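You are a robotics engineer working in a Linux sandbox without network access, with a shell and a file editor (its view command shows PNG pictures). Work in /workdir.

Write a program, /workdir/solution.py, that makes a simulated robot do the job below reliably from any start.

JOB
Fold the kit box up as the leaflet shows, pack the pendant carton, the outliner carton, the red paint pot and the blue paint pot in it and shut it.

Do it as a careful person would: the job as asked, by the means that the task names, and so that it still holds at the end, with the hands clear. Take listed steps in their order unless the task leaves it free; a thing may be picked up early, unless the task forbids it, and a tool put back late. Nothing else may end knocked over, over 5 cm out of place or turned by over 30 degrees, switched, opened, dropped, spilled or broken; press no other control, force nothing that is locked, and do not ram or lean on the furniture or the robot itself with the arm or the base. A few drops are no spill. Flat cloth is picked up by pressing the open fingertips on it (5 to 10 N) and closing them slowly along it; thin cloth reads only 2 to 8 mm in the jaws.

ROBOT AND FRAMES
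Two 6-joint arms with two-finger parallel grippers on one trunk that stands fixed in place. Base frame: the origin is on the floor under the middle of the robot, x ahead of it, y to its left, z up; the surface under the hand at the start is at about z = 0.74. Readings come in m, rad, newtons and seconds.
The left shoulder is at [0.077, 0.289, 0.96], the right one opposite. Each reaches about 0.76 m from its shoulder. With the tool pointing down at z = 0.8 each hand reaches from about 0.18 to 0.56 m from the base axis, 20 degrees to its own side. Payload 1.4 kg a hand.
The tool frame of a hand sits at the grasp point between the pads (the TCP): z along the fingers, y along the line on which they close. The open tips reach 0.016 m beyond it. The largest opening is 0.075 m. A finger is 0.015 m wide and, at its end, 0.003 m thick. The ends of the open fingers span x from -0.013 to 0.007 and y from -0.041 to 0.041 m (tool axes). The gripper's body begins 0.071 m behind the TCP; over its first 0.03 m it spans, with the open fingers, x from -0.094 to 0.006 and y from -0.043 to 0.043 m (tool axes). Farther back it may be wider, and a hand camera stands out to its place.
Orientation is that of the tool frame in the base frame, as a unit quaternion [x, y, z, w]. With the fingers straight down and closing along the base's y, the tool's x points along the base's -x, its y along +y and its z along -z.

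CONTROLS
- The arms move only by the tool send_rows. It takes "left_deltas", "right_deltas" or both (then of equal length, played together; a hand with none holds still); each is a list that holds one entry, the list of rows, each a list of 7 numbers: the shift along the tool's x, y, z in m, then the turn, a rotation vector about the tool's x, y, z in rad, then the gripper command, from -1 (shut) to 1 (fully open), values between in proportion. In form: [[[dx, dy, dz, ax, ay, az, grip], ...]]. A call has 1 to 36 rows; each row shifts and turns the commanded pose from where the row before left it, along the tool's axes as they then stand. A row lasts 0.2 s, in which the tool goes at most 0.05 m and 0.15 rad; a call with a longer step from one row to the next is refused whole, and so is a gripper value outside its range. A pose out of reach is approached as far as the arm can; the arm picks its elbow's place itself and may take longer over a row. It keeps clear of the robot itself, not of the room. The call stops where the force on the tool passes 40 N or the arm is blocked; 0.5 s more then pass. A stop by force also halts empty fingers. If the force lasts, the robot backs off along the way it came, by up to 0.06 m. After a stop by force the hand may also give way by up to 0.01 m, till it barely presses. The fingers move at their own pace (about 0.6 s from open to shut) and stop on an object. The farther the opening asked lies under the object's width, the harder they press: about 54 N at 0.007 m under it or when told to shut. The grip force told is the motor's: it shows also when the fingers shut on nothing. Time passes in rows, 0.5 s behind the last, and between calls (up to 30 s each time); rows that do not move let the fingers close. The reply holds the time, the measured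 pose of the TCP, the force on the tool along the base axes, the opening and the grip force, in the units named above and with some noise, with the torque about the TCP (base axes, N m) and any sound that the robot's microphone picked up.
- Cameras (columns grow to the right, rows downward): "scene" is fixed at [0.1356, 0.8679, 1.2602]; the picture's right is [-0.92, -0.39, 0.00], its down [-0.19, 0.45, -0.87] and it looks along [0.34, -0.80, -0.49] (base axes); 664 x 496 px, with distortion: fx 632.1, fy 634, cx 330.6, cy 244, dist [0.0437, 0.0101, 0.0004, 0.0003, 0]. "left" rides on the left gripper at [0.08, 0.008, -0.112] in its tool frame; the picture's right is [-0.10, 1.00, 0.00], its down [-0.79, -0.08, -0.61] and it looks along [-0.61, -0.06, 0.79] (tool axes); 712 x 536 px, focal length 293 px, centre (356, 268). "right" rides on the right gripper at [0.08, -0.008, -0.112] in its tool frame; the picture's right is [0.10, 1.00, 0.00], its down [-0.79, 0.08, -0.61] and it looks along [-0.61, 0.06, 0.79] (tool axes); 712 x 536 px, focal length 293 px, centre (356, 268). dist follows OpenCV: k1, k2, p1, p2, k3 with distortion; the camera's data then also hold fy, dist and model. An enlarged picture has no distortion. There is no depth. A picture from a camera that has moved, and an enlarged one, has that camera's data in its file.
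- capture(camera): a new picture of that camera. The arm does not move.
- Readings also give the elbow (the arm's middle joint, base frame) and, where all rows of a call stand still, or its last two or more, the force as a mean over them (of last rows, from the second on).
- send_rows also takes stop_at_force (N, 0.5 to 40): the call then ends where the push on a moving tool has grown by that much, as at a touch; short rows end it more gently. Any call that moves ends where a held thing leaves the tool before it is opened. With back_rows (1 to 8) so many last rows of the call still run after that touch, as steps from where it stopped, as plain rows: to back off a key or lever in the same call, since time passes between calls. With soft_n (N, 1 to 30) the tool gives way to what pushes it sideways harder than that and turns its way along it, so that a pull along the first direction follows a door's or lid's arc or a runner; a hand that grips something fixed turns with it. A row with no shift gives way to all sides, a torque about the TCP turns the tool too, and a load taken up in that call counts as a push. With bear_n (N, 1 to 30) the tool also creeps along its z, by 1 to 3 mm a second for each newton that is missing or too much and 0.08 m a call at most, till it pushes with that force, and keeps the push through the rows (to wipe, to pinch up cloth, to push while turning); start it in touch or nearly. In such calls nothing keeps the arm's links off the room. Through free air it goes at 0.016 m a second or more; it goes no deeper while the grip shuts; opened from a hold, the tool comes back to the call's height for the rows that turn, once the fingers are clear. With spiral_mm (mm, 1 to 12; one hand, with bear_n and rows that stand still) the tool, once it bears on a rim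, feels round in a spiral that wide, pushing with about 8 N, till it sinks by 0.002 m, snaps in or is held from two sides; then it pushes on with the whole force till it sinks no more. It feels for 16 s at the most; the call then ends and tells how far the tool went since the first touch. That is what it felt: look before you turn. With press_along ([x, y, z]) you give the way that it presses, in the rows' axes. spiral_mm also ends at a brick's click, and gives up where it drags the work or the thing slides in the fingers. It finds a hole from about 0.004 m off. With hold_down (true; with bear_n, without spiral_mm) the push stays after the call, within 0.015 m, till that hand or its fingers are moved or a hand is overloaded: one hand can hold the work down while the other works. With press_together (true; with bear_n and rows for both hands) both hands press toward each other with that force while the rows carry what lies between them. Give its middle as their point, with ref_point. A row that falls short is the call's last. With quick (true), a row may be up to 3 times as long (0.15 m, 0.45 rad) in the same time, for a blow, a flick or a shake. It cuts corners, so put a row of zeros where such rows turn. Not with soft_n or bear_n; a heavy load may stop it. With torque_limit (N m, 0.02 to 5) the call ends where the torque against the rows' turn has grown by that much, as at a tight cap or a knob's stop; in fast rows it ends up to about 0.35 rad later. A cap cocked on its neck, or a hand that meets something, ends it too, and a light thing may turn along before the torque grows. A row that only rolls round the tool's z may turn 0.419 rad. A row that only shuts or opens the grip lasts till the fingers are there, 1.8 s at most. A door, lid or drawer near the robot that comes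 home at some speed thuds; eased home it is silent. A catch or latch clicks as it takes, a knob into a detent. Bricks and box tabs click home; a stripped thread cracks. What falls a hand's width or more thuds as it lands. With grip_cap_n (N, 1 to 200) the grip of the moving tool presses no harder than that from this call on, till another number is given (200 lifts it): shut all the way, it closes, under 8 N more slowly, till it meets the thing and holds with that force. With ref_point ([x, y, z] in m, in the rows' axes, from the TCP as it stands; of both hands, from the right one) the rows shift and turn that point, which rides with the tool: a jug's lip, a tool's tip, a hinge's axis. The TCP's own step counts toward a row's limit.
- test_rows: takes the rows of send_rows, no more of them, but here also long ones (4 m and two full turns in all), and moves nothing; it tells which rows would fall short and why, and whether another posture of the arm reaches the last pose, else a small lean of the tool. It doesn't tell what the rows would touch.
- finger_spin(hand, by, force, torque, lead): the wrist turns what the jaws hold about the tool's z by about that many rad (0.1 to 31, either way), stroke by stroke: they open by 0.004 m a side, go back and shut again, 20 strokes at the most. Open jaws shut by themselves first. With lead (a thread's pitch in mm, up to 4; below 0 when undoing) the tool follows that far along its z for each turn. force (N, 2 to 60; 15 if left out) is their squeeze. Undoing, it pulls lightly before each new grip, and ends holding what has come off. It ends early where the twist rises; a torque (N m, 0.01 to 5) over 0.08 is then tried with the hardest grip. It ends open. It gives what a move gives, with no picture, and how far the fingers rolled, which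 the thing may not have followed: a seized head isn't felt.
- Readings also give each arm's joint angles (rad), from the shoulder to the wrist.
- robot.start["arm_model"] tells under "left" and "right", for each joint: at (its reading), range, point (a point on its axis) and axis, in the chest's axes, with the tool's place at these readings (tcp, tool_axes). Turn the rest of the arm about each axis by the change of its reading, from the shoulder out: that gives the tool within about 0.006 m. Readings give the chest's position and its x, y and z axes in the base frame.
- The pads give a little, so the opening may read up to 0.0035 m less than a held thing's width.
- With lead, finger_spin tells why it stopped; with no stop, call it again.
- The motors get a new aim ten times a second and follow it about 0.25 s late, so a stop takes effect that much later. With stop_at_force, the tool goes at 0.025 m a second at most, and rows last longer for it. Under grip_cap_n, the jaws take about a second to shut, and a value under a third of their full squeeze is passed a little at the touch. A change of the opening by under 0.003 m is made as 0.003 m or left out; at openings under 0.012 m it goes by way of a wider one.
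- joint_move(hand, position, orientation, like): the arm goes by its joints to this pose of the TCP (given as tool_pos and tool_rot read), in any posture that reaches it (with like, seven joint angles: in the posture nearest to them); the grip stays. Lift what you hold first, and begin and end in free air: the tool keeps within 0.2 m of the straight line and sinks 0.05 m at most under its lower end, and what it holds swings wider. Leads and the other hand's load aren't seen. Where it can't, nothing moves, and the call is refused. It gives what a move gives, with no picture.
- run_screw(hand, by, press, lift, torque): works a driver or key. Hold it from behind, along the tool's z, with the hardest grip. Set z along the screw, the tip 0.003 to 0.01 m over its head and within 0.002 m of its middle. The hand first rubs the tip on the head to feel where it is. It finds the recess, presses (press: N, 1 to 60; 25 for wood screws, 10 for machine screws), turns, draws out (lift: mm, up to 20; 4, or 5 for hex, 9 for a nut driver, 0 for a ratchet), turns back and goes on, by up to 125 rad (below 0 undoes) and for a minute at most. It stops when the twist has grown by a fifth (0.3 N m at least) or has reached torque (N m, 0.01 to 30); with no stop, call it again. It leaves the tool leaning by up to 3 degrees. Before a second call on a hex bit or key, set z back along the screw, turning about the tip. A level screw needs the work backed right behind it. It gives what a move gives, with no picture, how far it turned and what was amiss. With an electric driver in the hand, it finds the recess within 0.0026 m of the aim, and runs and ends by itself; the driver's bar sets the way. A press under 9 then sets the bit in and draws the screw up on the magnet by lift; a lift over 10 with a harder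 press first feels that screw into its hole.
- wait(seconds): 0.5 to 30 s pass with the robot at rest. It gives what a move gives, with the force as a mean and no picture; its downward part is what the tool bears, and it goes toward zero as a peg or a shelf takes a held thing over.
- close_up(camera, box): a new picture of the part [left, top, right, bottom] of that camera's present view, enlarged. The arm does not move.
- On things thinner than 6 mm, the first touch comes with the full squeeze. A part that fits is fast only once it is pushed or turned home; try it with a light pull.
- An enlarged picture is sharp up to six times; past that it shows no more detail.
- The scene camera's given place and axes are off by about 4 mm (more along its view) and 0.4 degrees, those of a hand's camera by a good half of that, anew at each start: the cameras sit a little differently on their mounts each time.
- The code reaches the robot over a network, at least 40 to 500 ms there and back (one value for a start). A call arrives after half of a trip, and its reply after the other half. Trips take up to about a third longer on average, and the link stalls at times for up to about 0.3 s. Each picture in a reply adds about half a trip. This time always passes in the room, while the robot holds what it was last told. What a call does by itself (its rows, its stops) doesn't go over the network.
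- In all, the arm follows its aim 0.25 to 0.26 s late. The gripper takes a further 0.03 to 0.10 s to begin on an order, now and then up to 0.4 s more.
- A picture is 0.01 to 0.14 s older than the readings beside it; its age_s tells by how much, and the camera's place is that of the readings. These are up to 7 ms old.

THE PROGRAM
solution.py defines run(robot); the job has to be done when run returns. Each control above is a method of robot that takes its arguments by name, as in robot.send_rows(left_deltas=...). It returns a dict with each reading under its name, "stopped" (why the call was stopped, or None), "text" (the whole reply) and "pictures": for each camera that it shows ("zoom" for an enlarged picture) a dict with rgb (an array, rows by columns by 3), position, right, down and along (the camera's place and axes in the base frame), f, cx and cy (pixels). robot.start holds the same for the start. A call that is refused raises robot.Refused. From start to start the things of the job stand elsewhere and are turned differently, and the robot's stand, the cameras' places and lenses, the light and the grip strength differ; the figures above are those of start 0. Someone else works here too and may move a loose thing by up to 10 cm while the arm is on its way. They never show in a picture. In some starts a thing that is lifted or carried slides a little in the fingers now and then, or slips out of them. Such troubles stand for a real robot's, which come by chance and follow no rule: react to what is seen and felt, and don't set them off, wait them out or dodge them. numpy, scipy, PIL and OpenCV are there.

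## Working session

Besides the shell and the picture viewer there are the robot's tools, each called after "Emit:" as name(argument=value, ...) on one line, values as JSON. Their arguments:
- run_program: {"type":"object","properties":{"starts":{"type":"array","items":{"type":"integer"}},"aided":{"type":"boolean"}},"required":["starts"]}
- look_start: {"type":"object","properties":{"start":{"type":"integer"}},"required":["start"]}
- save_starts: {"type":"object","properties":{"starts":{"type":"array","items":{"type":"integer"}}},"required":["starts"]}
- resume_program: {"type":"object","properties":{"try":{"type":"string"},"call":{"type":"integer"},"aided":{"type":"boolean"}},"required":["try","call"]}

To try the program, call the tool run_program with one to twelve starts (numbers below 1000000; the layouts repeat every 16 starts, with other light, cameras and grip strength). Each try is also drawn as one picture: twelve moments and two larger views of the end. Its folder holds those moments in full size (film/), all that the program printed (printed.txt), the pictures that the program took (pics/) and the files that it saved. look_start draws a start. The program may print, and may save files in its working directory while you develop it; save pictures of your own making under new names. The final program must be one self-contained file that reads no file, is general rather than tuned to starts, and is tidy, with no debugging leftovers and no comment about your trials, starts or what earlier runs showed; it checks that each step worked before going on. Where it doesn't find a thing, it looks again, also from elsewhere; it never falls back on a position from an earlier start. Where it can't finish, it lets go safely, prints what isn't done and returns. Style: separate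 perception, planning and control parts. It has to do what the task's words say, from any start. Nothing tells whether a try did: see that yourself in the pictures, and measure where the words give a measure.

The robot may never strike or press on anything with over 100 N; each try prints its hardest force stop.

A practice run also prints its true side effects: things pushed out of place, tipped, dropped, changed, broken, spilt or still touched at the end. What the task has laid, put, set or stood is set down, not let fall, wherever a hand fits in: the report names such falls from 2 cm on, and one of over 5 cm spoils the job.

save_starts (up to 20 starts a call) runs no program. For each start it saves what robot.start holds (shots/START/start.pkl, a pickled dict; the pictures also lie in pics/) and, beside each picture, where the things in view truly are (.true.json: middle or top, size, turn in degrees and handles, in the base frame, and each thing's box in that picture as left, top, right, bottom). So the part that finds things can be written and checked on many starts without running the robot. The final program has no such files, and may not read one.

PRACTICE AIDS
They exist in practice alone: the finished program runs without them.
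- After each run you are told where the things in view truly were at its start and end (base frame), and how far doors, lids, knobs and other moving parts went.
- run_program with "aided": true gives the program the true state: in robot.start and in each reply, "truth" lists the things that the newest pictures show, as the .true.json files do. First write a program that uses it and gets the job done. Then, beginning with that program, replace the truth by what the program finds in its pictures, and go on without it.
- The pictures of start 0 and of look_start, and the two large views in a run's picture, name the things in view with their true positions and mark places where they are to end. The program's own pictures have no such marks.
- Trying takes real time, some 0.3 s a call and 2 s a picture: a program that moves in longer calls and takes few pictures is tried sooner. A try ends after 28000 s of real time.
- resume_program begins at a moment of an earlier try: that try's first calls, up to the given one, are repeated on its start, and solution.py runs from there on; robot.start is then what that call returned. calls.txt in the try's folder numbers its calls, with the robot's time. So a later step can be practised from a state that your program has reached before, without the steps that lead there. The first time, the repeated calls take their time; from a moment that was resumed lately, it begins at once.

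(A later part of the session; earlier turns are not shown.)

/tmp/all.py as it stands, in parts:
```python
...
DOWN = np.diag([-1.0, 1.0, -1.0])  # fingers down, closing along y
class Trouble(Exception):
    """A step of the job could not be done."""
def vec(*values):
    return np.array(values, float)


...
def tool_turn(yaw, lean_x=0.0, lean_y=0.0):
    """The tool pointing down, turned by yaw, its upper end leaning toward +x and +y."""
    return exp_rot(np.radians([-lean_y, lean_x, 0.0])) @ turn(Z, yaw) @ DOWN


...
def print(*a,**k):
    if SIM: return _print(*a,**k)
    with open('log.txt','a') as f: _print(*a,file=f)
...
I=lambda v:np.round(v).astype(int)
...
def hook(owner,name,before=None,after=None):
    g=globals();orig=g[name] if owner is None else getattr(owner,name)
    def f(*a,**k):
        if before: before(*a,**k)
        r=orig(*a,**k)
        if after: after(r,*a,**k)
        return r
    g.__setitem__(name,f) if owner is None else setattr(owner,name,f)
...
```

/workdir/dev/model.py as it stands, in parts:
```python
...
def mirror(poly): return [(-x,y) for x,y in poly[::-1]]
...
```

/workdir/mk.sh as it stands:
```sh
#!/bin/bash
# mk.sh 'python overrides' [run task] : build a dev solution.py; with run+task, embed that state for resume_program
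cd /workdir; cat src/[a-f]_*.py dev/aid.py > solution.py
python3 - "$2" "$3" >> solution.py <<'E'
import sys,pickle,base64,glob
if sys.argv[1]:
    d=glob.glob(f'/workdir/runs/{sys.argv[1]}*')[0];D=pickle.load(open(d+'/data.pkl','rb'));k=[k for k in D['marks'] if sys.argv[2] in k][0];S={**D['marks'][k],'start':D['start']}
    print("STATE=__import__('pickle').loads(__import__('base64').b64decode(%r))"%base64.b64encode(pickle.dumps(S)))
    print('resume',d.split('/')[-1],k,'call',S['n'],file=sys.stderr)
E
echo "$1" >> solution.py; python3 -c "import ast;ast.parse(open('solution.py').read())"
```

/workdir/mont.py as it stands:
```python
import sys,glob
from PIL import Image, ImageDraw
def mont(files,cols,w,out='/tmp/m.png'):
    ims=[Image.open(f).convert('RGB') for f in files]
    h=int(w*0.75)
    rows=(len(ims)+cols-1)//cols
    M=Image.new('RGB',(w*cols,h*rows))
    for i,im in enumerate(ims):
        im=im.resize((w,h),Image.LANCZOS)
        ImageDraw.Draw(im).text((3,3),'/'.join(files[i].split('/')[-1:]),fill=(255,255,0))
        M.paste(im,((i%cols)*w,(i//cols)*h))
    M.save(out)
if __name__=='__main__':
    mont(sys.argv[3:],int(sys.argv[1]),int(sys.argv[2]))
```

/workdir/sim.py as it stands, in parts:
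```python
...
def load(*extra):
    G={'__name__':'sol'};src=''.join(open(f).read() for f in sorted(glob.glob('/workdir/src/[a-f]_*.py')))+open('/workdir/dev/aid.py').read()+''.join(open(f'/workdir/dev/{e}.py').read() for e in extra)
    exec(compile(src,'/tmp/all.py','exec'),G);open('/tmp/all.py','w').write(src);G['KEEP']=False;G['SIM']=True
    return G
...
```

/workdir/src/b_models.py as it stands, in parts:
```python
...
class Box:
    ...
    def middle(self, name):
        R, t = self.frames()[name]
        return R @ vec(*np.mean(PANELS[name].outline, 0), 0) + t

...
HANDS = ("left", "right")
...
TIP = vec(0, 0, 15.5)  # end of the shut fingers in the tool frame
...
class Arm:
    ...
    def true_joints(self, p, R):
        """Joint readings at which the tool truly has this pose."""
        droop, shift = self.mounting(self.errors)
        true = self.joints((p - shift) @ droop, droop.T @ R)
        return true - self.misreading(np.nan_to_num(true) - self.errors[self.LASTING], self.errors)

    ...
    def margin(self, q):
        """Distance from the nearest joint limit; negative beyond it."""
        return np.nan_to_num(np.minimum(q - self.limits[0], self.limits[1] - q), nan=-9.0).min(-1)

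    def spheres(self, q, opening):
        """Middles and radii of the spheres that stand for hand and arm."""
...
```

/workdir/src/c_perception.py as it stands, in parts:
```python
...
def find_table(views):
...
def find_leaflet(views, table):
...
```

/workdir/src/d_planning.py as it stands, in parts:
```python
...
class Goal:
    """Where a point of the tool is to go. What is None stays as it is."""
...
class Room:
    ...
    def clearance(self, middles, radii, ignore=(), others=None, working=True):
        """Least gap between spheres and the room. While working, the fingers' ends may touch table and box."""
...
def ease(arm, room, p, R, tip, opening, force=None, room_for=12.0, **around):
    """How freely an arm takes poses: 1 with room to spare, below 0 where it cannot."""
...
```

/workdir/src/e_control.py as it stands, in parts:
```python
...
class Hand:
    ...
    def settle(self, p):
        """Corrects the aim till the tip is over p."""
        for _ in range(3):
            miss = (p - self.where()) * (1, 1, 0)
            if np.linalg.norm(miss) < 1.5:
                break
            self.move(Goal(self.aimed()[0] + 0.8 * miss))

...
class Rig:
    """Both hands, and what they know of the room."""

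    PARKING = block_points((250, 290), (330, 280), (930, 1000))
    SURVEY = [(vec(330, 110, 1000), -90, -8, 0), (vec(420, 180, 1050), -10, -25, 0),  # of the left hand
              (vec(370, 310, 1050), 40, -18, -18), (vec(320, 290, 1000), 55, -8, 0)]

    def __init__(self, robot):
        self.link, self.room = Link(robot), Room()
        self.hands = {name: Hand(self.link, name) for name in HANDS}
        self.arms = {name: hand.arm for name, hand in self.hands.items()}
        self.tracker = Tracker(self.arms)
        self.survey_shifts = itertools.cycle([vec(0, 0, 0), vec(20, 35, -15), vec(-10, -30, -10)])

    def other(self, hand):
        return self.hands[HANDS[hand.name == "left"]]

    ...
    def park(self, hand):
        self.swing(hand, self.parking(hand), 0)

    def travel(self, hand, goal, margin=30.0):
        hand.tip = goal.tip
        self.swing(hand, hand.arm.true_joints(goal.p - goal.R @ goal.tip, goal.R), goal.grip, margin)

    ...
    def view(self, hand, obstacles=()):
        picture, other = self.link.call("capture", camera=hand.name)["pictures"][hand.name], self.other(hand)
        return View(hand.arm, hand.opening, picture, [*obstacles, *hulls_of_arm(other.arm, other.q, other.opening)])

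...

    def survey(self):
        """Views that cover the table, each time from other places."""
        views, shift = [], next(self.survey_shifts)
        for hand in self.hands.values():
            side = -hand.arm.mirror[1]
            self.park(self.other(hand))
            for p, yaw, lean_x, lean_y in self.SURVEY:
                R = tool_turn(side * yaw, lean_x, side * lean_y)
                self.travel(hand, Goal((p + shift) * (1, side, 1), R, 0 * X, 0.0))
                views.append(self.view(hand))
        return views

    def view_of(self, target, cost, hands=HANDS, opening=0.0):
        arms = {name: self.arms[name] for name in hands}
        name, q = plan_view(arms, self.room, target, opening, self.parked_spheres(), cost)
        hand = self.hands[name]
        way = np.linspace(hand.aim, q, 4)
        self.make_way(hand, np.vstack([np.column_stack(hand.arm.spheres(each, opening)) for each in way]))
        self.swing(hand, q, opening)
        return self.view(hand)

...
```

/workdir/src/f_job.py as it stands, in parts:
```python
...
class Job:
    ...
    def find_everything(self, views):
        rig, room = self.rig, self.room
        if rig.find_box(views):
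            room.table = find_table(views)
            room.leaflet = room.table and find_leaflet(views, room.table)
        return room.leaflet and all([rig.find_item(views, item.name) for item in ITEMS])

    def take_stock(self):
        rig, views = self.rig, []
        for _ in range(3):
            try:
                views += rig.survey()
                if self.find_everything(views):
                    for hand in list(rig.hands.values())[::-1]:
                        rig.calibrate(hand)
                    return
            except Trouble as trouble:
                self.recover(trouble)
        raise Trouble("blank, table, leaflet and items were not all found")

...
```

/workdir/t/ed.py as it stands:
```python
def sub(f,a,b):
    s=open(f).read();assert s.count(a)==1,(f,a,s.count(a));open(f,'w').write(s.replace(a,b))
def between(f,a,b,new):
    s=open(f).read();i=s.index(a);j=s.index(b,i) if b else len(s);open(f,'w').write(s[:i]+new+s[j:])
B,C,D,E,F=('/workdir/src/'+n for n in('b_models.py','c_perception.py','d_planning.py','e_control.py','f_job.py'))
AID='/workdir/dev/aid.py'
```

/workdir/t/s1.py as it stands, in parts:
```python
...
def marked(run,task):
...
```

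```bash
cd /workdir; for s in 48 45; do echo "# $s"; grep -n joint_move runs/067_start$s/calls.txt | cut -d: -f2 | tr '\n' ';'; echo; grep -B3 -A1 joint_move runs/067_start$s/calls.txt | awk '{printf "%s:%s:%s ", $1,$2,substr($4,1,4)}'; echo; done; ls runs/067_start48/pics | grep png | tr '\n' ' ' | sed 's/_left.png/l/g; s/_right.png/r/g'; grep -h "^==" runs/064_start32/log.txt | cut -c1-70
```

```text
# 48
298 707.3 s joint_move;694 1654.9 s joint_move;810 1942.8 s joint_move;817 1960.5 s joint_move;
295:702.4:send 296:704.0:send 297:706.3:send 298:707.3:join 299:709.7:send --:: 691:1649.5:send 692:1651.1:send 693:1653.4:send 694:1654.9:join 695:1660.6:send --:: 807:1935.6:wait 808:1938.5:send 809:1941.8:send 810:1942.8:join 811:1946.2:send --:: 814:1949.0:capt 815:1955.4:send 816:1959.6:send 817:1960.5:join 818:1961.6:send 
# 45
223 562.3 s joint_move;679 1731.8 s joint_move;752 1909.0 s joint_move;853 2184.6 s joint_move;
220:557.2:send 221:558.9:send 222:561.2:send 223:562.3:join 224:566.8:send --:: 676:1724.5:wait 677:1727.3:send 678:1730.6:send 679:1731.8:join 680:1735.9:send --:: 749:1903.8:send 750:1905.5:send 751:1907.9:send 752:1909.0:join 753:1914.0:send --:: 850:2179.7:send 851:2183.0:send 852:2183.2:capt 853:2184.6:join 854:2187.0:send 
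000l 000r 000_scene.png 004l 006l 009l 011l 016r 018r 021r 023r 026r 030r 032r 038l 040l 043l 045l 068l 084l 1000l 1002l 1004l 1006l 100l 1025l 1027l 1029r 102l 1036l 1054l 1057r 1059r 105l 1066l 1068l 1071r 107l 1080r 1088r 1090r 1098r 1107r 1109r 1119r 1129r 1131r 1138r 1147r 1149r 1154l 1167r 1173r 1193l 1196l 127l 131r 133r 150r 153r 168r 171l 178l 180l 184r 206r 223r 240r 258r 275r 277r 279r 281r 302r 304r 308l 315l 317l 320r 342r 344r 347l 354l 356l 358l 382l 406l 423l 440l 457l 459l 462r 464r 485l 488r 492l 498l 500l 502r 509l 528l 530l 533r 541l 559r 561l 565l 570r 596l 599l 601l 607r 633r 636l 638l 644r 666r 669l 672l 677r 697r 700l 702l 710r 730l 755r 757r 761l 767l 771r 774l 793l 815l 830l 845l 847l 849l 852l 873l 875l 880r 886r 888l 891l 910l 924l 938l 940l 943l 945l 963l 965l 967l 986l == lifting the side- (call 33, t 85, real 48)
== folding the side- (call 102, t 267, real 124)
== lifting the side+ (call 147, t 402, real 172)
== folding the side+ (call 289, t 755, real 302)
== lifting the inner (call 314, t 819, real 329)
== checking the side+ (call 384, t 998, real 399)
== checking the side- (call 384, t 998, real 399)
== folding the back ear+ (call 384, t 998, real 399)
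== folding the back ear- (call 414, t 1075, real 433)
== folding the front ear+ (call 444, t 1155, real 475)
== folding the front ear- (call 480, t 1257, real 542)
== raising the front wall (call 517, t 1353, real 598)
== latching the front wall (call 549, t 1438, real 634)
== lifting the wing+ (call 605, t 1565, real 689)
== folding the wing+ (call 678, t 1774, real 765)
== lifting the wing- (call 706, t 1857, real 797)
== folding the wing- (call 795, t 2110, real 899)
== lifting the flap (call 817, t 2180, real 928)
== folding the flap (call 856, t 2294, real 973)
== raising the lid (call 878, t 2350, real 996)
== placing the box (call 907, t 2433, real 1040)
== packing the pendant carton (call 918, t 2467, real 1056)
== packing the outliner carton (call 940, t 2510, real 1075)
== packing the red paint pot (call 962, t 2549, real 1094)
== packing the blue paint pot (call 1028, t 2695, real 1151)
== shutting the lid (call 1050, t 2742, real 1171)
```

```bash
cd /workdir; P=runs/067_start48/pics; python3 mont.py 3 430 $P/774_left.png $P/793_left.png $P/815_left.png $P/830_left.png $P/845_left.png $P/847_left.png; sed -n 770,835p runs/067_start48/calls.txt | awk '{printf "%s:%s:%s ", $1,$2,substr($4,1,4)}'
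```

```text
770:1852.8:capt 771:1854.3:send 772:1855.5:send 773:1856.5:send 774:1857.6:send 775:1859.2:send 776:1861.2:send 777:1862.3:send 778:1864.5:send 779:1866.0:send 780:1867.4:send 781:1868.8:send 782:1876.5:wait 783:1879.3:send 784:1882.5:send 785:1882.7:capt 786:1886.7:send 787:1886.8:capt 788:1889.5:send 789:1889.7:capt 790:1894.2:send 791:1894.3:capt 792:1895.7:send 793:1897.0:send 794:1898.0:send 795:1899.2:send 796:1900.8:send 797:1902.9:send 798:1903.9:send 799:1905.1:send 800:1906.8:send 801:1908.6:send 802:1910.4:send 803:1911.7:send 804:1913.7:send 805:1915.1:send 806:1916.9:send 807:1935.6:wait 808:1938.5:send 809:1941.8:send 810:1942.8:join 811:1946.2:send 812:1946.3:capt 813:1948.8:send 814:1949.0:capt 815:1955.4:send 816:1959.6:send 817:1960.5:join 818:1961.6:send 819:1961.7:capt 820:1967.5:send 821:1969.5:send 822:1970.9:send 823:1972.4:send 824:1977.5:send 825:1977.6:capt 826:1981.4:send 827:1981.5:capt 828:1985.6:send 829:1989.3:send 830:1989.4:capt 831:1990.6:send 832:1991.8:send 833:1993.4:send 834:1995.5:send 835:1996.5:send 
```

View /tmp/m.png

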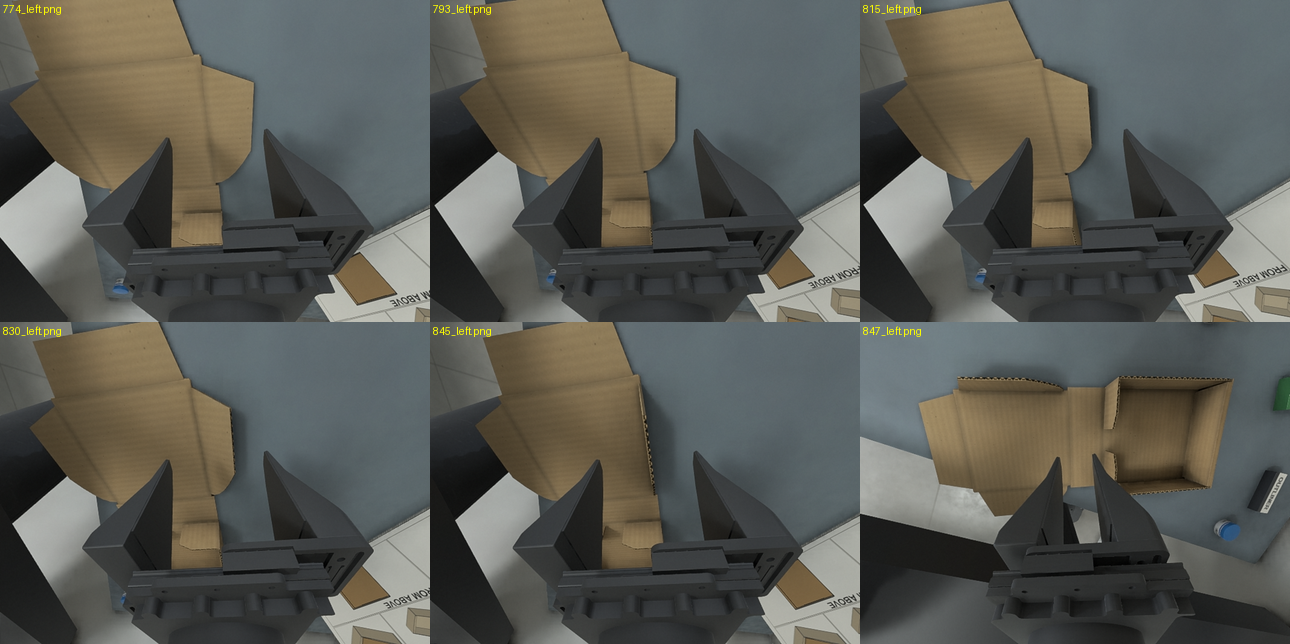

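```bash
cd /workdir; P=runs/067_start48/pics; python3 mont.py 4 330 $P/710_right.png $P/730_left.png $P/755_right.png $P/761_left.png; sed -n 650,702p runs/067_start48/calls.txt | awk '{printf "%s:%s:%s ", $1,$2,substr($4,1,4)}'
```

```text
650:1577.7:send 651:1580.0:send 652:1583.2:send 653:1583.3:capt 654:1585.2:send 655:1586.9:send 656:1588.5:send 657:1590.0:send 658:1591.2:send 659:1592.4:send 660:1593.7:send 661:1594.9:send 662:1596.2:send 663:1597.4:send 664:1598.6:send 665:1603.7:send 666:1606.3:send 667:1609.0:send 668:1610.2:send 669:1612.8:send 670:1616.2:send 671:1620.4:send 672:1620.5:capt 673:1621.9:send 674:1622.9:send 675:1624.0:send 676:1625.6:send 677:1626.9:send 678:1628.5:send 679:1629.7:send 680:1631.8:send 681:1633.0:send 682:1635.1:send 683:1636.1:send 684:1638.2:send 685:1639.2:send 686:1640.4:send 687:1642.6:send 688:1644.0:send 689:1645.6:send 690:1647.2:send 691:1649.5:send 692:1651.1:send 693:1653.4:send 694:1654.9:join 695:1660.6:send 696:1668.0:send 697:1668.3:capt 698:1671.0:send 699:1671.2:capt 700:1679.9:send 701:1680.8:send 702:1684.2:send 
```

View /tmp/m.png

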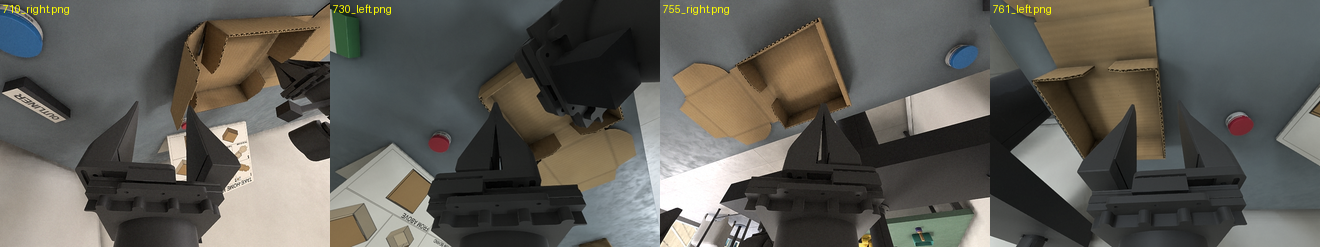

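```bash
cd /workdir/t; cat > e69.py <<'E'
from ed import *
between(E,"    def survey(self):","    def view_of(",'''    def find_wall(self):
        """The wall may be near on the right, so the right hand looks for it before it leaves the middle."""
        hand, views, shift = self.hands["right"], [], next(self.survey_shifts)
        for yaw in (-10, -50, -85):
            self.travel(hand, Goal(self.LOOKOUT * (1, -1, 1) + shift / 2, tool_turn(yaw, -8), 0 * X, 0.0))
            views.append(self.view(hand))
        self.room.table = find_table(views)
        if self.room.table is None:
            raise Trouble("the table's corner is not to be seen")

    def survey(self):
        """Views that cover the table, each time from other places."""
        views, shift = [], next(self.survey_shifts)
        for hand in self.hands.values():
            side = -hand.arm.mirror[1]
            self.park(self.other(hand))
            for p, yaw, lean_x, lean_y in self.SURVEY:
                places = np.linspace(p + shift, self.LOOKOUT, 6) * (1, side, 1)
                turns = np.array([tool_turn(side * yaw, lean_x, side * lean_y)] * len(places))
                free = ease(hand.arm, self.room, places, turns, 0 * X, 0, working=False, room_for=60.0) > 0.8
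                if free.any():
                    self.travel(hand, Goal(places[free.argmax()], turns[0], 0 * X, 0.0))
                    views.append(self.view(hand))
        return views

''')
sub(E,"""    SURVEY = [(vec(330""","""    LOOKOUT = vec(320, 130, 1000)
    SURVEY = [(vec(330""")
sub(F,"""            try:
                views += rig.survey()
""","""            try:
                if self.room.table is None:
                    rig.find_wall()
                views += rig.survey()
""")
sub(F,"""            room.table = find_table(views)
            room.leaflet = room.table and find_leaflet(views, room.table)
""","""            room.table = find_table(views) or room.table
            room.leaflet = find_leaflet(views, room.table)
""")
sub(E,"itertools.cycle([vec(0, 0, 0), vec(20, 35, -15), vec(-10, -30, -10)])","itertools.cycle([vec(0, 0, 0), vec(20, 35, -15), vec(-10, -30, -10)])")
E
python3 e69.py; cd ..; ./mk.sh ''; cat > t/sv.py <<'E'
from s1 import *
import types
for run in ('063_start26','063_start27','063_start20','064_start28'):
    arms,room,D=marked(run,'side');room=replace(room,box=None,items={})
    print(run)
    for h in HANDS:
        a=arms[h];side=-a.mirror[1]
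        out=[]
        for p,yaw,lx,ly in Rig.SURVEY:
            P=np.linspace(p,Rig.LOOKOUT,6)*(1,side,1);R=np.array([tool_turn(side*yaw,lx,side*ly)]*6)
            q=a.true_joints(P,R);out.append(' '.join('%.0f'%c for c in room.clearance(*a.spheres(q,0),working=False))+' >%d'%(ease(a,room,P,R,0*X,0,working=False,room_for=60.)>.8).argmax())
        print(h,*out,sep=' | ')
        p=Rig.PARKING*(1,side,1);R=np.array([DOWN]*len(p));q=a.true_joints(p-R@TIP,R);print('   park',np.round(room.clearance(*a.spheres(q,0),working=False)),np.round(a.margin(q),2))
    a=arms['right']
    for yaw in(-10,-50,-85):
        q=a.true_joints(Rig.LOOKOUT*(1,-1,1),tool_turn(yaw,-8));o=np.column_stack(arms['left'].spheres(arms['left'].start_joints,75))
        print('   look',yaw,'%.2f %.0f %.0f'%(a.margin(q),room.clearance(*a.spheres(q,0),working=False),room.clearance(*a.spheres(q,0),working=False,others=o)))
for s in range(16):
    st=pickle.load(open(f'/workdir/shots/{s}/start.pkl','rb'));print(np.round(np.array(st['left_tool_pos'])*1e3),np.round(np.array(st['right_tool_pos'])*1e3),end=';' if s%4<3 else '\n')
E
cd t; python3 sv.py
```

```text
063_start26
left | 156 157 156 155 155 154 >0 | 157 155 143 132 123 117 >0 | 138 143 154 163 163 153 >0 | 121 135 153 152 152 152 >0
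   park [20. 90. 20. 90. 58. 90. 56. 90.] [0.4 0.1 0.4 0.1 0.4 0.1 0.4 0.1]
right | 136 134 133 131 130 128 >0 | 44 65 86 107 123 117 >1 | -26 7 40 73 106 139 >3 | -27 2 30 59 88 112 >3
   park [-12. -12.  20.  33. -39. -39.   5.   5.] [0.3 0.1 0.3 0.1 0.4 0.1 0.4 0.1]
   look -10 0.23 114 114
   look -50 0.26 113 113
   look -85 0.14 116 116
063_start27
left | 157 158 156 156 155 153 >2 | 156 154 142 132 123 116 >0 | 138 143 154 166 162 152 >0 | 121 135 152 152 152 152 >0
   park [21. 91. 21. 91. 57. 91. 55. 91.] [0.3 0.  0.3 0.  0.3 0.  0.3 0. ]
right | 151 152 154 155 155 154 >0 | 150 154 142 132 123 116 >0 | 113 143 154 162 160 152 >0 | 113 135 152 152 152 152 >0
   park [20. 90. 20. 90. 57. 90. 55. 90.] [ 0.2 -0.   0.2 -0.   0.2 -0.   0.2 -0. ]
   look -10 0.12 152 121
   look -50 0.15 152 113
   look -85 0.17 153 86
063_start20
left | 154 155 155 155 154 152 >0 | 154 154 142 131 123 116 >0 | 138 143 154 162 161 151 >0 | 121 135 151 151 151 151 >0
   park [20. 90. 20. 90. 57. 91. 55. 91.] [0.3 0.  0.3 0.  0.3 0.  0.3 0. ]
right | 141 138 135 132 128 126 >2 | 112 109 106 102 98 94 >0 | 51 84 89 96 105 119 >0 | 31 63 81 85 91 100 >1
   park [20. 40. 20. 78. 41. 41. 55. 81.] [0.3 0.  0.3 0.  0.3 0.  0.3 0. ]
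   look -10 0.16 116 116
   look -50 0.19 102 102
   look -85 0.14 90 90
064_start28
left | 157 157 155 154 154 153 >0 | 157 155 142 132 123 116 >0 | 138 143 154 165 162 152 >0 | 121 136 152 152 151 151 >0
   park [20. 90. 20. 90. 57. 90. 55. 90.] [0.3 0.1 0.3 0.1 0.3 0.1 0.3 0.1]
right | 147 144 141 138 135 132 >0 | 120 117 114 110 105 101 >0 | 61 94 98 103 113 126 >0 | 41 73 91 94 99 107 >1
   park [20. 50. 20. 88. 51. 51. 56. 90.] [0.3 0.  0.3 0.  0.3 0.1 0.3 0.1]
   look -10 0.20 124 59
   look -50 0.23 109 59
   look -85 0.09 98 13
[312. 112. 951.] [ 309. -131.  983.];[272.  20. 982.] [ 289. -268.  990.];[270. -16. 954.] [ 326. -406.  987.];[271.  34. 953.] [ 306. -247.  994.]
[ 299.  152. 1012.] [ 248. -112. 1019.];[265.  58. 990.] [ 334. -209.  952.];[271.  39. 952.] [ 316. -236.  950.];[306. 129. 952.] [ 310. -120.  953.]
[273.  -9. 954.] [ 321. -297.  990.];[272.  16. 954.] [ 304. -298.  951.];[ 315.  241. 1001.] [266. -57. 952.];[ 281.  181. 1015.] [ 274. -445.  948.]
[260.  81. 991.] [ 293. -160.  997.];[273.   3. 954.] [ 330. -443.  952.];[271.  40. 952.] [ 343. -289.  950.];[272.  18. 953.] [ 356. -309.  951.]
```

```bash
cd /workdir/t; cat > e70.py <<'E'
from ed import *
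sub(E,"""next(self.survey_shifts)
        for yaw in (-10, -50, -85):""","""next(self.survey_shifts)
        self.park(self.other(hand))
        for yaw in (-10, -45, -80):""")
sub(E,"room_for=60.0) > 0.8","room_for=100.0) > 0.45")
sub(E,"itertools.cycle([vec(0, 0, 0), vec(20, 35, -15), vec(-10, -30, -10)])","itertools.cycle([vec(0, 0, 0), vec(20, 35, -15), vec(-10, -30, -10)])")
sub(E,"""hand, views, shift = self.hands["right"], [], next(self.survey_shifts)""","""hand, views = self.hands["right"], []""")
sub(E,"self.LOOKOUT * (1, -1, 1) + shift / 2, tool_turn(yaw, -8)","self.LOOKOUT * (1, -1, 1), tool_turn(yaw, lean)")
sub(E,"def find_wall(self):","def find_wall(self, lean):")
sub(F,"""        for _ in range(3):
            try:
                if self.room.table is None:
                    rig.find_wall()
""","""        for lean in (-8, -18, -13):
            try:
                if self.room.table is None:
                    rig.find_wall(lean)
""")
open(AID,'a').write('''hook(None,'find_table',None,lambda r,v:print('  table',len(v),r and (I(r.origin[:2]),r.yaw)))
''')
E
python3 e70.py; cd ..; ./mk.sh 'UNTIL="side"'
```

```text
(no output)
```

Emit:
run_program(starts=[42,26,27,20,24,29], aided=true)

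```text
start 42: the program ran to its end; ended at 95 s after 40 calls; force stops 0; side effects: none; picture: runs/068_start42/film.png
truly, at the start (base frame, m): kit box middle [0.324, 0.196, 0.741], turned 79.0 degrees; pendant carton middle [0.501, 0.017, 0.75], turned -64.0 degrees; kit box inside top [0.322, 0.197, 0.743], turned 79.0 degrees; outliner carton middle [0.375, -0.013, 0.75], turned -2.0 degrees; red paint pot middle [0.557, 0.269, 0.752], turned -132.0 degrees; blue paint pot middle [0.252, 0.017, 0.752], turned 84.0 degrees; kit box right back ear middle [0.238, 0.318, 0.741], turned to 0.0 degrees (shut 90.0, open 0.0); kit box right side middle [0.344, 0.297, 0.741], turned to -0.0 degrees (shut 90.0, open 0.0); kit box back wall middle [0.218, 0.217, 0.741], turned to -0.0 degrees (shut 90.0, open 0.0); kit box left side middle [0.304, 0.095, 0.741], turned to -0.0 degrees (shut 90.0, open 0.0); kit box right lid wing middle [0.131, 0.329, 0.741], turned to 0.0 degrees (shut 90.0, open 0.0); kit box right front ear middle [0.449, 0.276, 0.741], turned to -0.0 degrees (shut 90.0, open 0.0); kit box lid middle [0.117, 0.237, 0.741], turned to -0.0 degrees (shut 90.0, open 0.0); kit box front wall middle [0.43, 0.175, 0.741], turned to -0.0 degrees (shut 90.0, open 0.0); kit box left back ear middle [0.198, 0.116, 0.741], turned to 0.0 degrees (shut 90.0, open 0.0); kit box left front ear middle [0.409, 0.074, 0.741], turned to -0.0 degrees (shut 90.0, open 0.0)
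truly, at the end (base frame, m): kit box middle [0.324, 0.196, 0.741], turned 79.0 degrees; pendant carton middle [0.501, 0.017, 0.75], turned -64.0 degrees; kit box inside top [0.322, 0.197, 0.743], turned 79.0 degrees; outliner carton middle [0.375, -0.013, 0.75], turned -2.0 degrees; red paint pot middle [0.557, 0.269, 0.752], turned -132.0 degrees; blue paint pot middle [0.252, 0.017, 0.752], turned 84.0 degrees; kit box right back ear middle [0.238, 0.318, 0.741], turned to 0.0 degrees (shut 90.0, open 0.0); kit box right side middle [0.344, 0.297, 0.741], turned to -0.0 degrees (shut 90.0, open 0.0); kit box back wall middle [0.218, 0.217, 0.741], turned to -0.0 degrees (shut 90.0, open 0.0); kit box right lid wing middle [0.131, 0.329, 0.741], turned to 0.0 degrees (shut 90.0, open 0.0); kit box right front ear middle [0.449, 0.276, 0.741], turned to -0.0 degrees (shut 90.0, open 0.0); kit box lid middle [0.117, 0.237, 0.741], turned to -0.0 degrees (shut 90.0, open 0.0); kit box front wall middle [0.43, 0.175, 0.741], turned to -0.0 degrees (shut 90.0, open 0.0); kit box left back ear middle [0.198, 0.116, 0.741], turned to 0.0 degrees (shut 90.0, open 0.0); kit box left side middle [0.304, 0.095, 0.741], turned to -0.0 degrees (shut 90.0, open 0.0); kit box wall top middle [0.459, 0.169, 0.741], turned to -0.0 degrees (shut 90.0, open 0.0)
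truly, parts that move: kit box right back ear turns from 90 (shut) to 0 (open) degrees: 0 at the start, 0 to 0 on the way, 0 at the end; kit box right side turns from 90 (shut) to 0 (open) degrees: -0 at the start, -0 to -0 on the way, -0 at the end; kit box back wall turns from 90 (shut) to 0 (open) degrees: -0 at the start, -0 to -0 on the way, -0 at the end; kit box left side turns from 90 (shut) to 0 (open) degrees: -0 at the start, -0 to -0 on the way, -0 at the end; kit box right lid wing turns from 90 (shut) to 0 (open) degrees: 0 at the start, 0 to 0 on the way, 0 at the end; kit box right front ear turns from 90 (shut) to 0 (open) degrees: -0 at the start, -0 to -0 on the way, -0 at the end; kit box lid turns from 90 (shut) to 0 (open) degrees: -0 at the start, -0 to -0 on the way, -0 at the end; kit box front wall turns from 90 (shut) to 0 (open) degrees: -0 at the start, -0 to -0 on the way, -0 at the end

start 26: the program ran to its end; ended at 109 s after 40 calls; force stops 0; side effects: none; picture: runs/068_start26/film.png
truly, at the start (base frame, m): kit box middle [0.324, 0.196, 0.741], turned 79.0 degrees; pendant carton middle [0.501, 0.017, 0.75], turned -64.0 degrees; kit box inside top [0.322, 0.197, 0.743], turned 79.0 degrees; outliner carton middle [0.375, -0.013, 0.75], turned -2.0 degrees; red paint pot middle [0.557, 0.269, 0.752], turned -132.0 degrees; blue paint pot middle [0.252, 0.017, 0.752], turned 84.0 degrees; kit box right side middle [0.344, 0.297, 0.741], turned to -0.0 degrees (shut 90.0, open 0.0); kit box right back ear middle [0.238, 0.318, 0.741], turned to 0.0 degrees (shut 90.0, open 0.0); kit box back wall middle [0.218, 0.217, 0.741], turned to -0.0 degrees (shut 90.0, open 0.0); kit box left side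 middle [0.304, 0.095, 0.741], turned to -0.0 degrees (shut 90.0, open 0.0); kit box right front ear middle [0.449, 0.276, 0.741], turned to -0.0 degrees (shut 90.0, open 0.0); kit box right lid wing middle [0.131, 0.329, 0.741], turned to 0.0 degrees (shut 90.0, open 0.0); kit box lid middle [0.117, 0.237, 0.741], turned to -0.0 degrees (shut 90.0, open 0.0); kit box front wall middle [0.43, 0.175, 0.741], turned to -0.0 degrees (shut 90.0, open 0.0); kit box left back ear middle [0.198, 0.116, 0.741], turned to 0.0 degrees (shut 90.0, open 0.0); kit box left front ear middle [0.409, 0.074, 0.741], turned to -0.0 degrees (shut 90.0, open 0.0)
truly, at the end (base frame, m): kit box middle [0.324, 0.196, 0.741], turned 79.0 degrees; pendant carton middle [0.501, 0.017, 0.75], turned -64.0 degrees; kit box inside top [0.322, 0.197, 0.743], turned 79.0 degrees; outliner carton middle [0.375, -0.013, 0.75], turned -2.0 degrees; red paint pot middle [0.557, 0.269, 0.752], turned -132.0 degrees; blue paint pot middle [0.252, 0.017, 0.752], turned 84.0 degrees; kit box right back ear middle [0.238, 0.318, 0.741], turned to 0.0 degrees (shut 90.0, open 0.0); kit box right side middle [0.344, 0.297, 0.741], turned to -0.0 degrees (shut 90.0, open 0.0); kit box back wall middle [0.218, 0.217, 0.741], turned to -0.0 degrees (shut 90.0, open 0.0); kit box right lid wing middle [0.131, 0.329, 0.741], turned to 0.0 degrees (shut 90.0, open 0.0); kit box right front ear middle [0.449, 0.276, 0.741], turned to -0.0 degrees (shut 90.0, open 0.0); kit box lid middle [0.117, 0.237, 0.741], turned to -0.0 degrees (shut 90.0, open 0.0); kit box front wall middle [0.43, 0.175, 0.741], turned to -0.0 degrees (shut 90.0, open 0.0); kit box left back ear middle [0.198, 0.116, 0.741], turned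 to 0.0 degrees (shut 90.0, open 0.0); kit box left side middle [0.304, 0.095, 0.741], turned to -0.0 degrees (shut 90.0, open 0.0); kit box wall top middle [0.459, 0.169, 0.741], turned to -0.0 degrees (shut 90.0, open 0.0)
truly, parts that move: kit box right side turns from 90 (shut) to 0 (open) degrees: -0 at the start, -0 to -0 on the way, -0 at the end; kit box right back ear turns from 90 (shut) to 0 (open) degrees: 0 at the start, 0 to 0 on the way, 0 at the end; kit box back wall turns from 90 (shut) to 0 (open) degrees: -0 at the start, -0 to -0 on the way, -0 at the end; kit box left side turns from 90 (shut) to 0 (open) degrees: -0 at the start, -0 to -0 on the way, -0 at the end; kit box right front ear turns from 90 (shut) to 0 (open) degrees: -0 at the start, -0 to -0 on the way, -0 at the end; kit box right lid wing turns from 90 (shut) to 0 (open) degrees: 0 at the start, 0 to 0 on the way, 0 at the end; kit box lid turns from 90 (shut) to 0 (open) degrees: -0 at the start, -0 to -0 on the way, -0 at the end; kit box front wall turns from 90 (shut) to 0 (open) degrees: -0 at the start, -0 to -0 on the way, -0 at the end

start 27: the program ran to its end; ended at 93 s after 40 calls; force stops 0; side effects: none; picture: runs/068_start27/film.png
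truly, at the start (base frame, m): kit box middle [0.45, 0.18, 0.741], turned 39.0 degrees; pendant carton middle [0.583, -0.075, 0.75], turned -94.0 degrees; kit box inside top [0.449, 0.181, 0.743], turned 39.0 degrees; outliner carton middle [0.337, 0.026, 0.75], turned 131.0 degrees; red paint pot middle [0.662, -0.046, 0.752], turned 57.0 degrees; blue paint pot middle [0.471, -0.167, 0.752], turned -46.0 degrees; kit box left side middle [0.369, 0.116, 0.741], turned to -0.0 degrees (shut 90.0, open 0.0); kit box left back ear middle [0.302, 0.2, 0.741], turned to 0.0 degrees (shut 90.0, open 0.0); kit box back wall middle [0.382, 0.265, 0.741], turned to -0.0 degrees (shut 90.0, open 0.0); kit box left front ear middle [0.436, 0.032, 0.741], turned to -0.0 degrees (shut 90.0, open 0.0); kit box left lid wing middle [0.243, 0.29, 0.741], turned to 0.0 degrees (shut 90.0, open 0.0); kit box front wall middle [0.517, 0.096, 0.741], turned to -0.0 degrees (shut 90.0, open 0.0); kit box lid middle [0.317, 0.345, 0.741], turned to 0.0 degrees (shut 90.0, open 0.0); kit box wall top middle [0.536, 0.072, 0.741], turned to -0.0 degrees (shut 90.0, open 0.0); kit box right side middle [0.53, 0.245, 0.741], turned to -0.0 degrees (shut 90.0, open 0.0); kit box right back ear middle [0.463, 0.328, 0.741], turned to 0.0 degrees (shut 90.0, open 0.0)
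truly, at the end (base frame, m): kit box middle [0.45, 0.18, 0.741], turned 39.0 degrees; pendant carton middle [0.583, -0.075, 0.75], turned -94.0 degrees; kit box inside top [0.449, 0.181, 0.743], turned 39.0 degrees; outliner carton middle [0.337, 0.026, 0.75], turned 131.0 degrees; red paint pot middle [0.662, -0.046, 0.752], turned 57.0 degrees; blue paint pot middle [0.471, -0.167, 0.752], turned -46.0 degrees; kit box lid middle [0.317, 0.345, 0.741], turned to 0.0 degrees (shut 90.0, open 0.0); kit box left lid wing middle [0.243, 0.29, 0.741], turned to 0.0 degrees (shut 90.0, open 0.0); kit box lid flap middle [0.256, 0.422, 0.741], turned to 0.0 degrees (shut 90.0, open 0.0); kit box back wall middle [0.382, 0.265, 0.741], turned to -0.0 degrees (shut 90.0, open 0.0); kit box right lid wing middle [0.388, 0.405, 0.741], turned to 0.0 degrees (shut 90.0, open 0.0); kit box left back ear middle [0.302, 0.2, 0.741], turned to 0.0 degrees (shut 90.0, open 0.0); kit box right back ear middle [0.463, 0.328, 0.741], turned to 0.0 degrees (shut 90.0, open 0.0); kit box left side middle [0.369, 0.116, 0.741], turned to -0.0 degrees (shut 90.0, open 0.0); leaflet middle [0.586, 0.387, 0.873], turned -54.0 degrees; kit box right side middle [0.53, 0.245, 0.741], turned to -0.0 degrees (shut 90.0, open 0.0)
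truly, parts that move: kit box left side turns from 90 (shut) to 0 (open) degrees: -0 at the start, -0 to -0 on the way, -0 at the end; kit box left back ear turns from 90 (shut) to 0 (open) degrees: 0 at the start, 0 to 0 on the way, 0 at the end; kit box back wall turns from 90 (shut) to 0 (open) degrees: -0 at the start, -0 to -0 on the way, -0 at the end; kit box left front ear turns from 90 (shut) to 0 (open) degrees: -0 at the start, -0 to -0 on the way, -0 at the end; kit box left lid wing turns from 90 (shut) to 0 (open) degrees: 0 at the start, 0 to 0 on the way, 0 at the end; kit box front wall turns from 90 (shut) to 0 (open) degrees: -0 at the start, -0 to -0 on the way, -0 at the end; kit box lid turns from 90 (shut) to 0 (open) degrees: 0 at the start, 0 to 0 on the way, 0 at the end; kit box wall top turns from 90 (shut) to 0 (open) degrees: -0 at the start, -0 to -0 on the way, -0 at the end

start 20: the program ran to its end; ended at 85 s after 40 calls; force stops 0; side effects: none; picture: runs/068_start20/film.png
truly, at the start (base frame, m): kit box middle [0.327, 0.16, 0.741], turned -4.0 degrees; pendant carton middle [0.49, 0.003, 0.75], turned 132.0 degrees; kit box inside top [0.327, 0.162, 0.743], turned -4.0 degrees; outliner carton middle [0.422, -0.104, 0.75], turned 100.0 degrees; red paint pot middle [0.301, -0.139, 0.752], turned -104.0 degrees; blue paint pot middle [0.543, -0.153, 0.752], turned 22.0 degrees; kit box front wall middle [0.321, 0.052, 0.741], turned to -0.0 degrees (shut 90.0, open 0.0); kit box left side middle [0.224, 0.167, 0.741], turned to -0.0 degrees (shut 90.0, open 0.0); kit box wall top middle [0.319, 0.022, 0.741], turned to -0.0 degrees (shut 90.0, open 0.0); kit box left front ear middle [0.218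, 0.059, 0.741], turned to -0.0 degrees (shut 90.0, open 0.0); kit box inner wall middle [0.317, -0.007, 0.741], turned to -0.0 degrees (shut 90.0, open 0.0); kit box right side middle [0.43, 0.154, 0.741], turned to -0.0 degrees (shut 90.0, open 0.0); kit box right front ear middle [0.423, 0.046, 0.741], turned to -0.0 degrees (shut 90.0, open 0.0); kit box back wall middle [0.334, 0.268, 0.741], turned to -0.0 degrees (shut 90.0, open 0.0); kit box left back ear middle [0.231, 0.274, 0.741], turned to 0.0 degrees (shut 90.0, open 0.0); kit box right back ear middle [0.437, 0.261, 0.741], turned to 0.0 degrees (shut 90.0, open 0.0)
truly, at the end (base frame, m): kit box middle [0.327, 0.16, 0.741], turned -4.0 degrees; pendant carton middle [0.49, 0.003, 0.75], turned 132.0 degrees; kit box inside top [0.327, 0.162, 0.743], turned -4.0 degrees; outliner carton middle [0.422, -0.104, 0.75], turned 100.0 degrees; red paint pot middle [0.301, -0.139, 0.752], turned -104.0 degrees; blue paint pot middle [0.543, -0.153, 0.752], turned 22.0 degrees; kit box left lid wing middle [0.248, 0.38, 0.741], turned to 0.0 degrees (shut 90.0, open 0.0); kit box lid middle [0.341, 0.371, 0.741], turned to 0.0 degrees (shut 90.0, open 0.0); kit box back wall middle [0.334, 0.268, 0.741], turned to -0.0 degrees (shut 90.0, open 0.0); kit box left back ear middle [0.231, 0.274, 0.741], turned to 0.0 degrees (shut 90.0, open 0.0); kit box right lid wing middle [0.433, 0.368, 0.741], turned to 0.0 degrees (shut 90.0, open 0.0); kit box lid flap middle [0.347, 0.469, 0.741], turned to 0.0 degrees (shut 90.0, open 0.0); kit box right back ear middle [0.437, 0.261, 0.741], turned to 0.0 degrees (shut 90.0, open 0.0); kit box left side middle [0.224, 0.167, 0.741], turned to -0.0 degrees (shut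 90.0, open 0.0); kit box right side middle [0.43, 0.154, 0.741], turned to -0.0 degrees (shut 90.0, open 0.0); kit box left front ear middle [0.218, 0.059, 0.741], turned to -0.0 degrees (shut 90.0, open 0.0)
truly, parts that move: kit box front wall turns from 90 (shut) to 0 (open) degrees: -0 at the start, -0 to -0 on the way, -0 at the end; kit box left side turns from 90 (shut) to 0 (open) degrees: -0 at the start, -0 to -0 on the way, -0 at the end; kit box wall top turns from 90 (shut) to 0 (open) degrees: -0 at the start, -0 to -0 on the way, -0 at the end; kit box left front ear turns from 90 (shut) to 0 (open) degrees: -0 at the start, -0 to -0 on the way, -0 at the end; kit box inner wall turns from 90 (shut) to 0 (open) degrees: -0 at the start, -0 to -0 on the way, -0 at the end; kit box right side turns from 90 (shut) to 0 (open) degrees: -0 at the start, -0 to -0 on the way, -0 at the end; kit box right front ear turns from 90 (shut) to 0 (open) degrees: -0 at the start, -0 to -0 on the way, -0 at the end; kit box back wall turns from 90 (shut) to 0 (open) degrees: -0 at the start, -0 to -0 on the way, -0 at the end

start 24: the program ran to its end; ended at 90 s after 40 calls; force stops 0; side effects: none; picture: runs/068_start24/film.png
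truly, at the start (base frame, m): kit box middle [0.436, 0.082, 0.741], turned 164.0 degrees; pendant carton middle [0.544, -0.275, 0.75], turned 136.0 degrees; kit box inside top [0.436, 0.08, 0.743], turned 164.0 degrees; outliner carton middle [0.332, -0.347, 0.75], turned 82.0 degrees; red paint pot middle [0.407, -0.347, 0.752], turned -13.0 degrees; blue paint pot middle [0.471, -0.435, 0.752], turned -120.0 degrees; kit box right back ear middle [0.308, 0.007, 0.741], turned to 0.0 degrees (shut 90.0, open 0.0); kit box right side middle [0.337, 0.11, 0.741], turned to -0.0 degrees (shut 90.0, open 0.0); kit box right lid wing middle [0.288, -0.099, 0.741], turned to 0.0 degrees (shut 90.0, open 0.0); kit box back wall middle [0.407, -0.022, 0.741], turned to -0.0 degrees (shut 90.0, open 0.0); kit box lid flap middle [0.351, -0.216, 0.741], turned to 0.0 degrees (shut 90.0, open 0.0); kit box lid middle [0.378, -0.121, 0.741], turned to 0.0 degrees (shut 90.0, open 0.0); kit box right front ear middle [0.367, 0.214, 0.741], turned to -0.0 degrees (shut 90.0, open 0.0); kit box left back ear middle [0.506, -0.05, 0.741], turned to 0.0 degrees (shut 90.0, open 0.0); kit box front wall middle [0.466, 0.186, 0.741], turned to -0.0 degrees (shut 90.0, open 0.0); kit box left lid wing middle [0.466, -0.15, 0.741], turned to 0.0 degrees (shut 90.0, open 0.0)
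truly, at the end (base frame, m): kit box middle [0.436, 0.082, 0.741], turned 164.0 degrees; pendant carton middle [0.544, -0.275, 0.75], turned 136.0 degrees; kit box inside top [0.436, 0.08, 0.743], turned 164.0 degrees; outliner carton middle [0.332, -0.347, 0.75], turned 82.0 degrees; red paint pot middle [0.407, -0.347, 0.752], turned -13.0 degrees; blue paint pot middle [0.471, -0.435, 0.752], turned -120.0 degrees; kit box lid flap middle [0.351, -0.216, 0.741], turned to 0.0 degrees (shut 90.0, open 0.0); kit box right front ear middle [0.367, 0.214, 0.741], turned to -0.0 degrees (shut 90.0, open 0.0); kit box inner wall middle [0.483, 0.243, 0.741], turned to -0.0 degrees (shut 90.0, open 0.0); kit box wall top middle [0.475, 0.215, 0.741], turned to -0.0 degrees (shut 90.0, open 0.0); kit box lid middle [0.378, -0.121, 0.741], turned to 0.0 degrees (shut 90.0, open 0.0); kit box right side middle [0.337, 0.11, 0.741], turned to -0.0 degrees (shut 90.0, open 0.0); kit box right lid wing middle [0.288, -0.099, 0.741], turned to 0.0 degrees (shut 90.0, open 0.0); kit box front wall middle [0.466, 0.186, 0.741], turned to -0.0 degrees (shut 90.0, open 0.0); kit box left lid wing middle [0.466, -0.15, 0.741], turned to 0.0 degrees (shut 90.0, open 0.0); kit box right back ear middle [0.308, 0.007, 0.741], turned to 0.0 degrees (shut 90.0, open 0.0)
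truly, parts that move: kit box right back ear turns from 90 (shut) to 0 (open) degrees: 0 at the start, 0 to 0 on the way, 0 at the end; kit box right side turns from 90 (shut) to 0 (open) degrees: -0 at the start, -0 to -0 on the way, -0 at the end; kit box right lid wing turns from 90 (shut) to 0 (open) degrees: 0 at the start, 0 to 0 on the way, 0 at the end; kit box back wall turns from 90 (shut) to 0 (open) degrees: -0 at the start, -0 to -0 on the way, -0 at the end; kit box lid flap turns from 90 (shut) to 0 (open) degrees: 0 at the start, 0 to 0 on the way, 0 at the end; kit box lid turns from 90 (shut) to 0 (open) degrees: 0 at the start, 0 to 0 on the way, 0 at the end; kit box right front ear turns from 90 (shut) to 0 (open) degrees: -0 at the start, -0 to -0 on the way, -0 at the end; kit box left back ear turns from 90 (shut) to 0 (open) degrees: 0 at the start, 0 to 0 on the way, 0 at the end

start 29: the program ran to its end; ended at 93 s after 40 calls; force stops 0; side effects: none; picture: runs/068_start29/film.png
truly, at the start (base frame, m): kit box middle [0.481, -0.054, 0.741], turned 10.0 degrees; pendant carton middle [0.617, -0.298, 0.75], turned -176.0 degrees; kit box inside top [0.481, -0.053, 0.743], turned 10.0 degrees; outliner carton middle [0.444, -0.366, 0.75], turned 154.0 degrees; red paint pot middle [0.59, -0.379, 0.752], turned -123.0 degrees; blue paint pot middle [0.356, -0.256, 0.752], turned -105.0 degrees; kit box left back ear middle [0.361, 0.033, 0.741], turned to 0.0 degrees (shut 90.0, open 0.0); kit box left side middle [0.38, -0.072, 0.741], turned to -0.0 degrees (shut 90.0, open 0.0); kit box left lid wing middle [0.353, 0.141, 0.741], turned to 0.0 degrees (shut 90.0, open 0.0); kit box left front ear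 middle [0.399, -0.178, 0.741], turned to -0.0 degrees (shut 90.0, open 0.0); kit box back wall middle [0.462, 0.052, 0.741], turned to -0.0 degrees (shut 90.0, open 0.0); kit box inner wall middle [0.511, -0.219, 0.741], turned to -0.0 degrees (shut 90.0, open 0.0); kit box wall top middle [0.506, -0.19, 0.741], turned to -0.0 degrees (shut 90.0, open 0.0); kit box lid middle [0.444, 0.154, 0.741], turned to 0.0 degrees (shut 90.0, open 0.0); kit box front wall middle [0.501, -0.161, 0.741], turned to -0.0 degrees (shut 90.0, open 0.0); kit box right back ear middle [0.564, 0.07, 0.741], turned to 0.0 degrees (shut 90.0, open 0.0)
truly, at the end (base frame, m): kit box middle [0.481, -0.054, 0.741], turned 10.0 degrees; pendant carton middle [0.617, -0.298, 0.75], turned -176.0 degrees; kit box inside top [0.481, -0.053, 0.743], turned 10.0 degrees; outliner carton middle [0.444, -0.366, 0.75], turned 154.0 degrees; red paint pot middle [0.59, -0.379, 0.752], turned -123.0 degrees; blue paint pot middle [0.356, -0.256, 0.752], turned -105.0 degrees; kit box lid flap middle [0.427, 0.25, 0.741], turned to 0.0 degrees (shut 90.0, open 0.0); kit box left front ear middle [0.399, -0.178, 0.741], turned to -0.0 degrees (shut 90.0, open 0.0); kit box left lid wing middle [0.353, 0.141, 0.741], turned to 0.0 degrees (shut 90.0, open 0.0); kit box lid middle [0.444, 0.154, 0.741], turned to 0.0 degrees (shut 90.0, open 0.0); kit box inner wall middle [0.511, -0.219, 0.741], turned to -0.0 degrees (shut 90.0, open 0.0); kit box wall top middle [0.506, -0.19, 0.741], turned to -0.0 degrees (shut 90.0, open 0.0); kit box front wall middle [0.501, -0.161, 0.741], turned to -0.0 degrees (shut 90.0, open 0.0); kit box left side middle [0.38, -0.072, 0.741], turned to -0.0 degrees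 (shut 90.0, open 0.0); kit box right lid wing middle [0.535, 0.173, 0.741], turned to 0.0 degrees (shut 90.0, open 0.0); kit box left back ear middle [0.361, 0.033, 0.741], turned to 0.0 degrees (shut 90.0, open 0.0)
truly, parts that move: kit box left back ear turns from 90 (shut) to 0 (open) degrees: 0 at the start, 0 to 0 on the way, 0 at the end; kit box left side turns from 90 (shut) to 0 (open) degrees: -0 at the start, -0 to -0 on the way, -0 at the end; kit box left lid wing turns from 90 (shut) to 0 (open) degrees: 0 at the start, 0 to 0 on the way, 0 at the end; kit box left front ear turns from 90 (shut) to 0 (open) degrees: -0 at the start, -0 to -0 on the way, -0 at the end; kit box back wall turns from 90 (shut) to 0 (open) degrees: -0 at the start, -0 to -0 on the way, -0 at the end; kit box inner wall turns from 90 (shut) to 0 (open) degrees: -0 at the start, -0 to -0 on the way, -0 at the end; kit box wall top turns from 90 (shut) to 0 (open) degrees: -0 at the start, -0 to -0 on the way, -0 at the end; kit box lid turns from 90 (shut) to 0 (open) degrees: 0 at the start, 0 to 0 on the way, 0 at the end
```

```bash
cd /workdir; for d in runs/068_*; do echo "# $d"; cut -c1-150 $d/log.txt; done
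```

```text
# runs/068_start20
  table 3 (array([ 280, -435]), np.int64(2))
  table 8 (array([ 190, -420]), np.int64(0))
table [ 190 -420] 0 pen[488   3] out[ 416 -102] red[ 299 -135] blu[ 539 -153]
== lifting the side+ (call 39, t 81, real 34)
end call 40 t 85
# runs/068_start24
  table 3 (array([ 235, -545]), np.int64(-2))
  table 8 (array([ 240, -580]), np.int64(0))
table [ 240 -580] 0 pen[ 545 -276] out[ 329 -348] red[ 410 -348] blu[ 473 -438]
== lifting the side+ (call 39, t 84, real 35)
end call 40 t 90
# runs/068_start26
  table 3 (array([ 495, -225]), np.int64(46))
  table 8 (array([ 495, -240]), np.int64(44))
table [ 495 -240] 44 pen[500  18] out[374  -9] red[560 270] blu[251  18]
== lifting the side+ (call 39, t 101, real 40)
end call 40 t 109
# runs/068_start27
  table 3 (array([ 995, -720]), np.int64(0))
  table 8 (array([ 560, -380]), np.int64(44))
table [ 560 -380] 44 pen[581 -72] out[332  24] red[659 -42] blu[ 470 -165]
== lifting the side- (call 39, t 87, real 37)
end call 40 t 93
# runs/068_start29
  table 3 (array([ 280, -555]), np.int64(-2))
  table 8 (array([ 290, -575]), np.int64(0))
table [ 290 -575] 0 pen[ 620 -297] out[ 446 -369] red[ 593 -378] blu[ 359 -255]
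== lifting the side- (call 39, t 88, real 38)
end call 40 t 93
# runs/068_start42
  table 3 (array([ 495, -225]), np.int64(46))
  table 8 (array([ 490, -240]), np.int64(44))
table [ 490 -240] 44 pen[497  21] out[371  -6] red[554 273] blu[248  21]
== lifting the side+ (call 39, t 89, real 37)
end call 40 t 95
```

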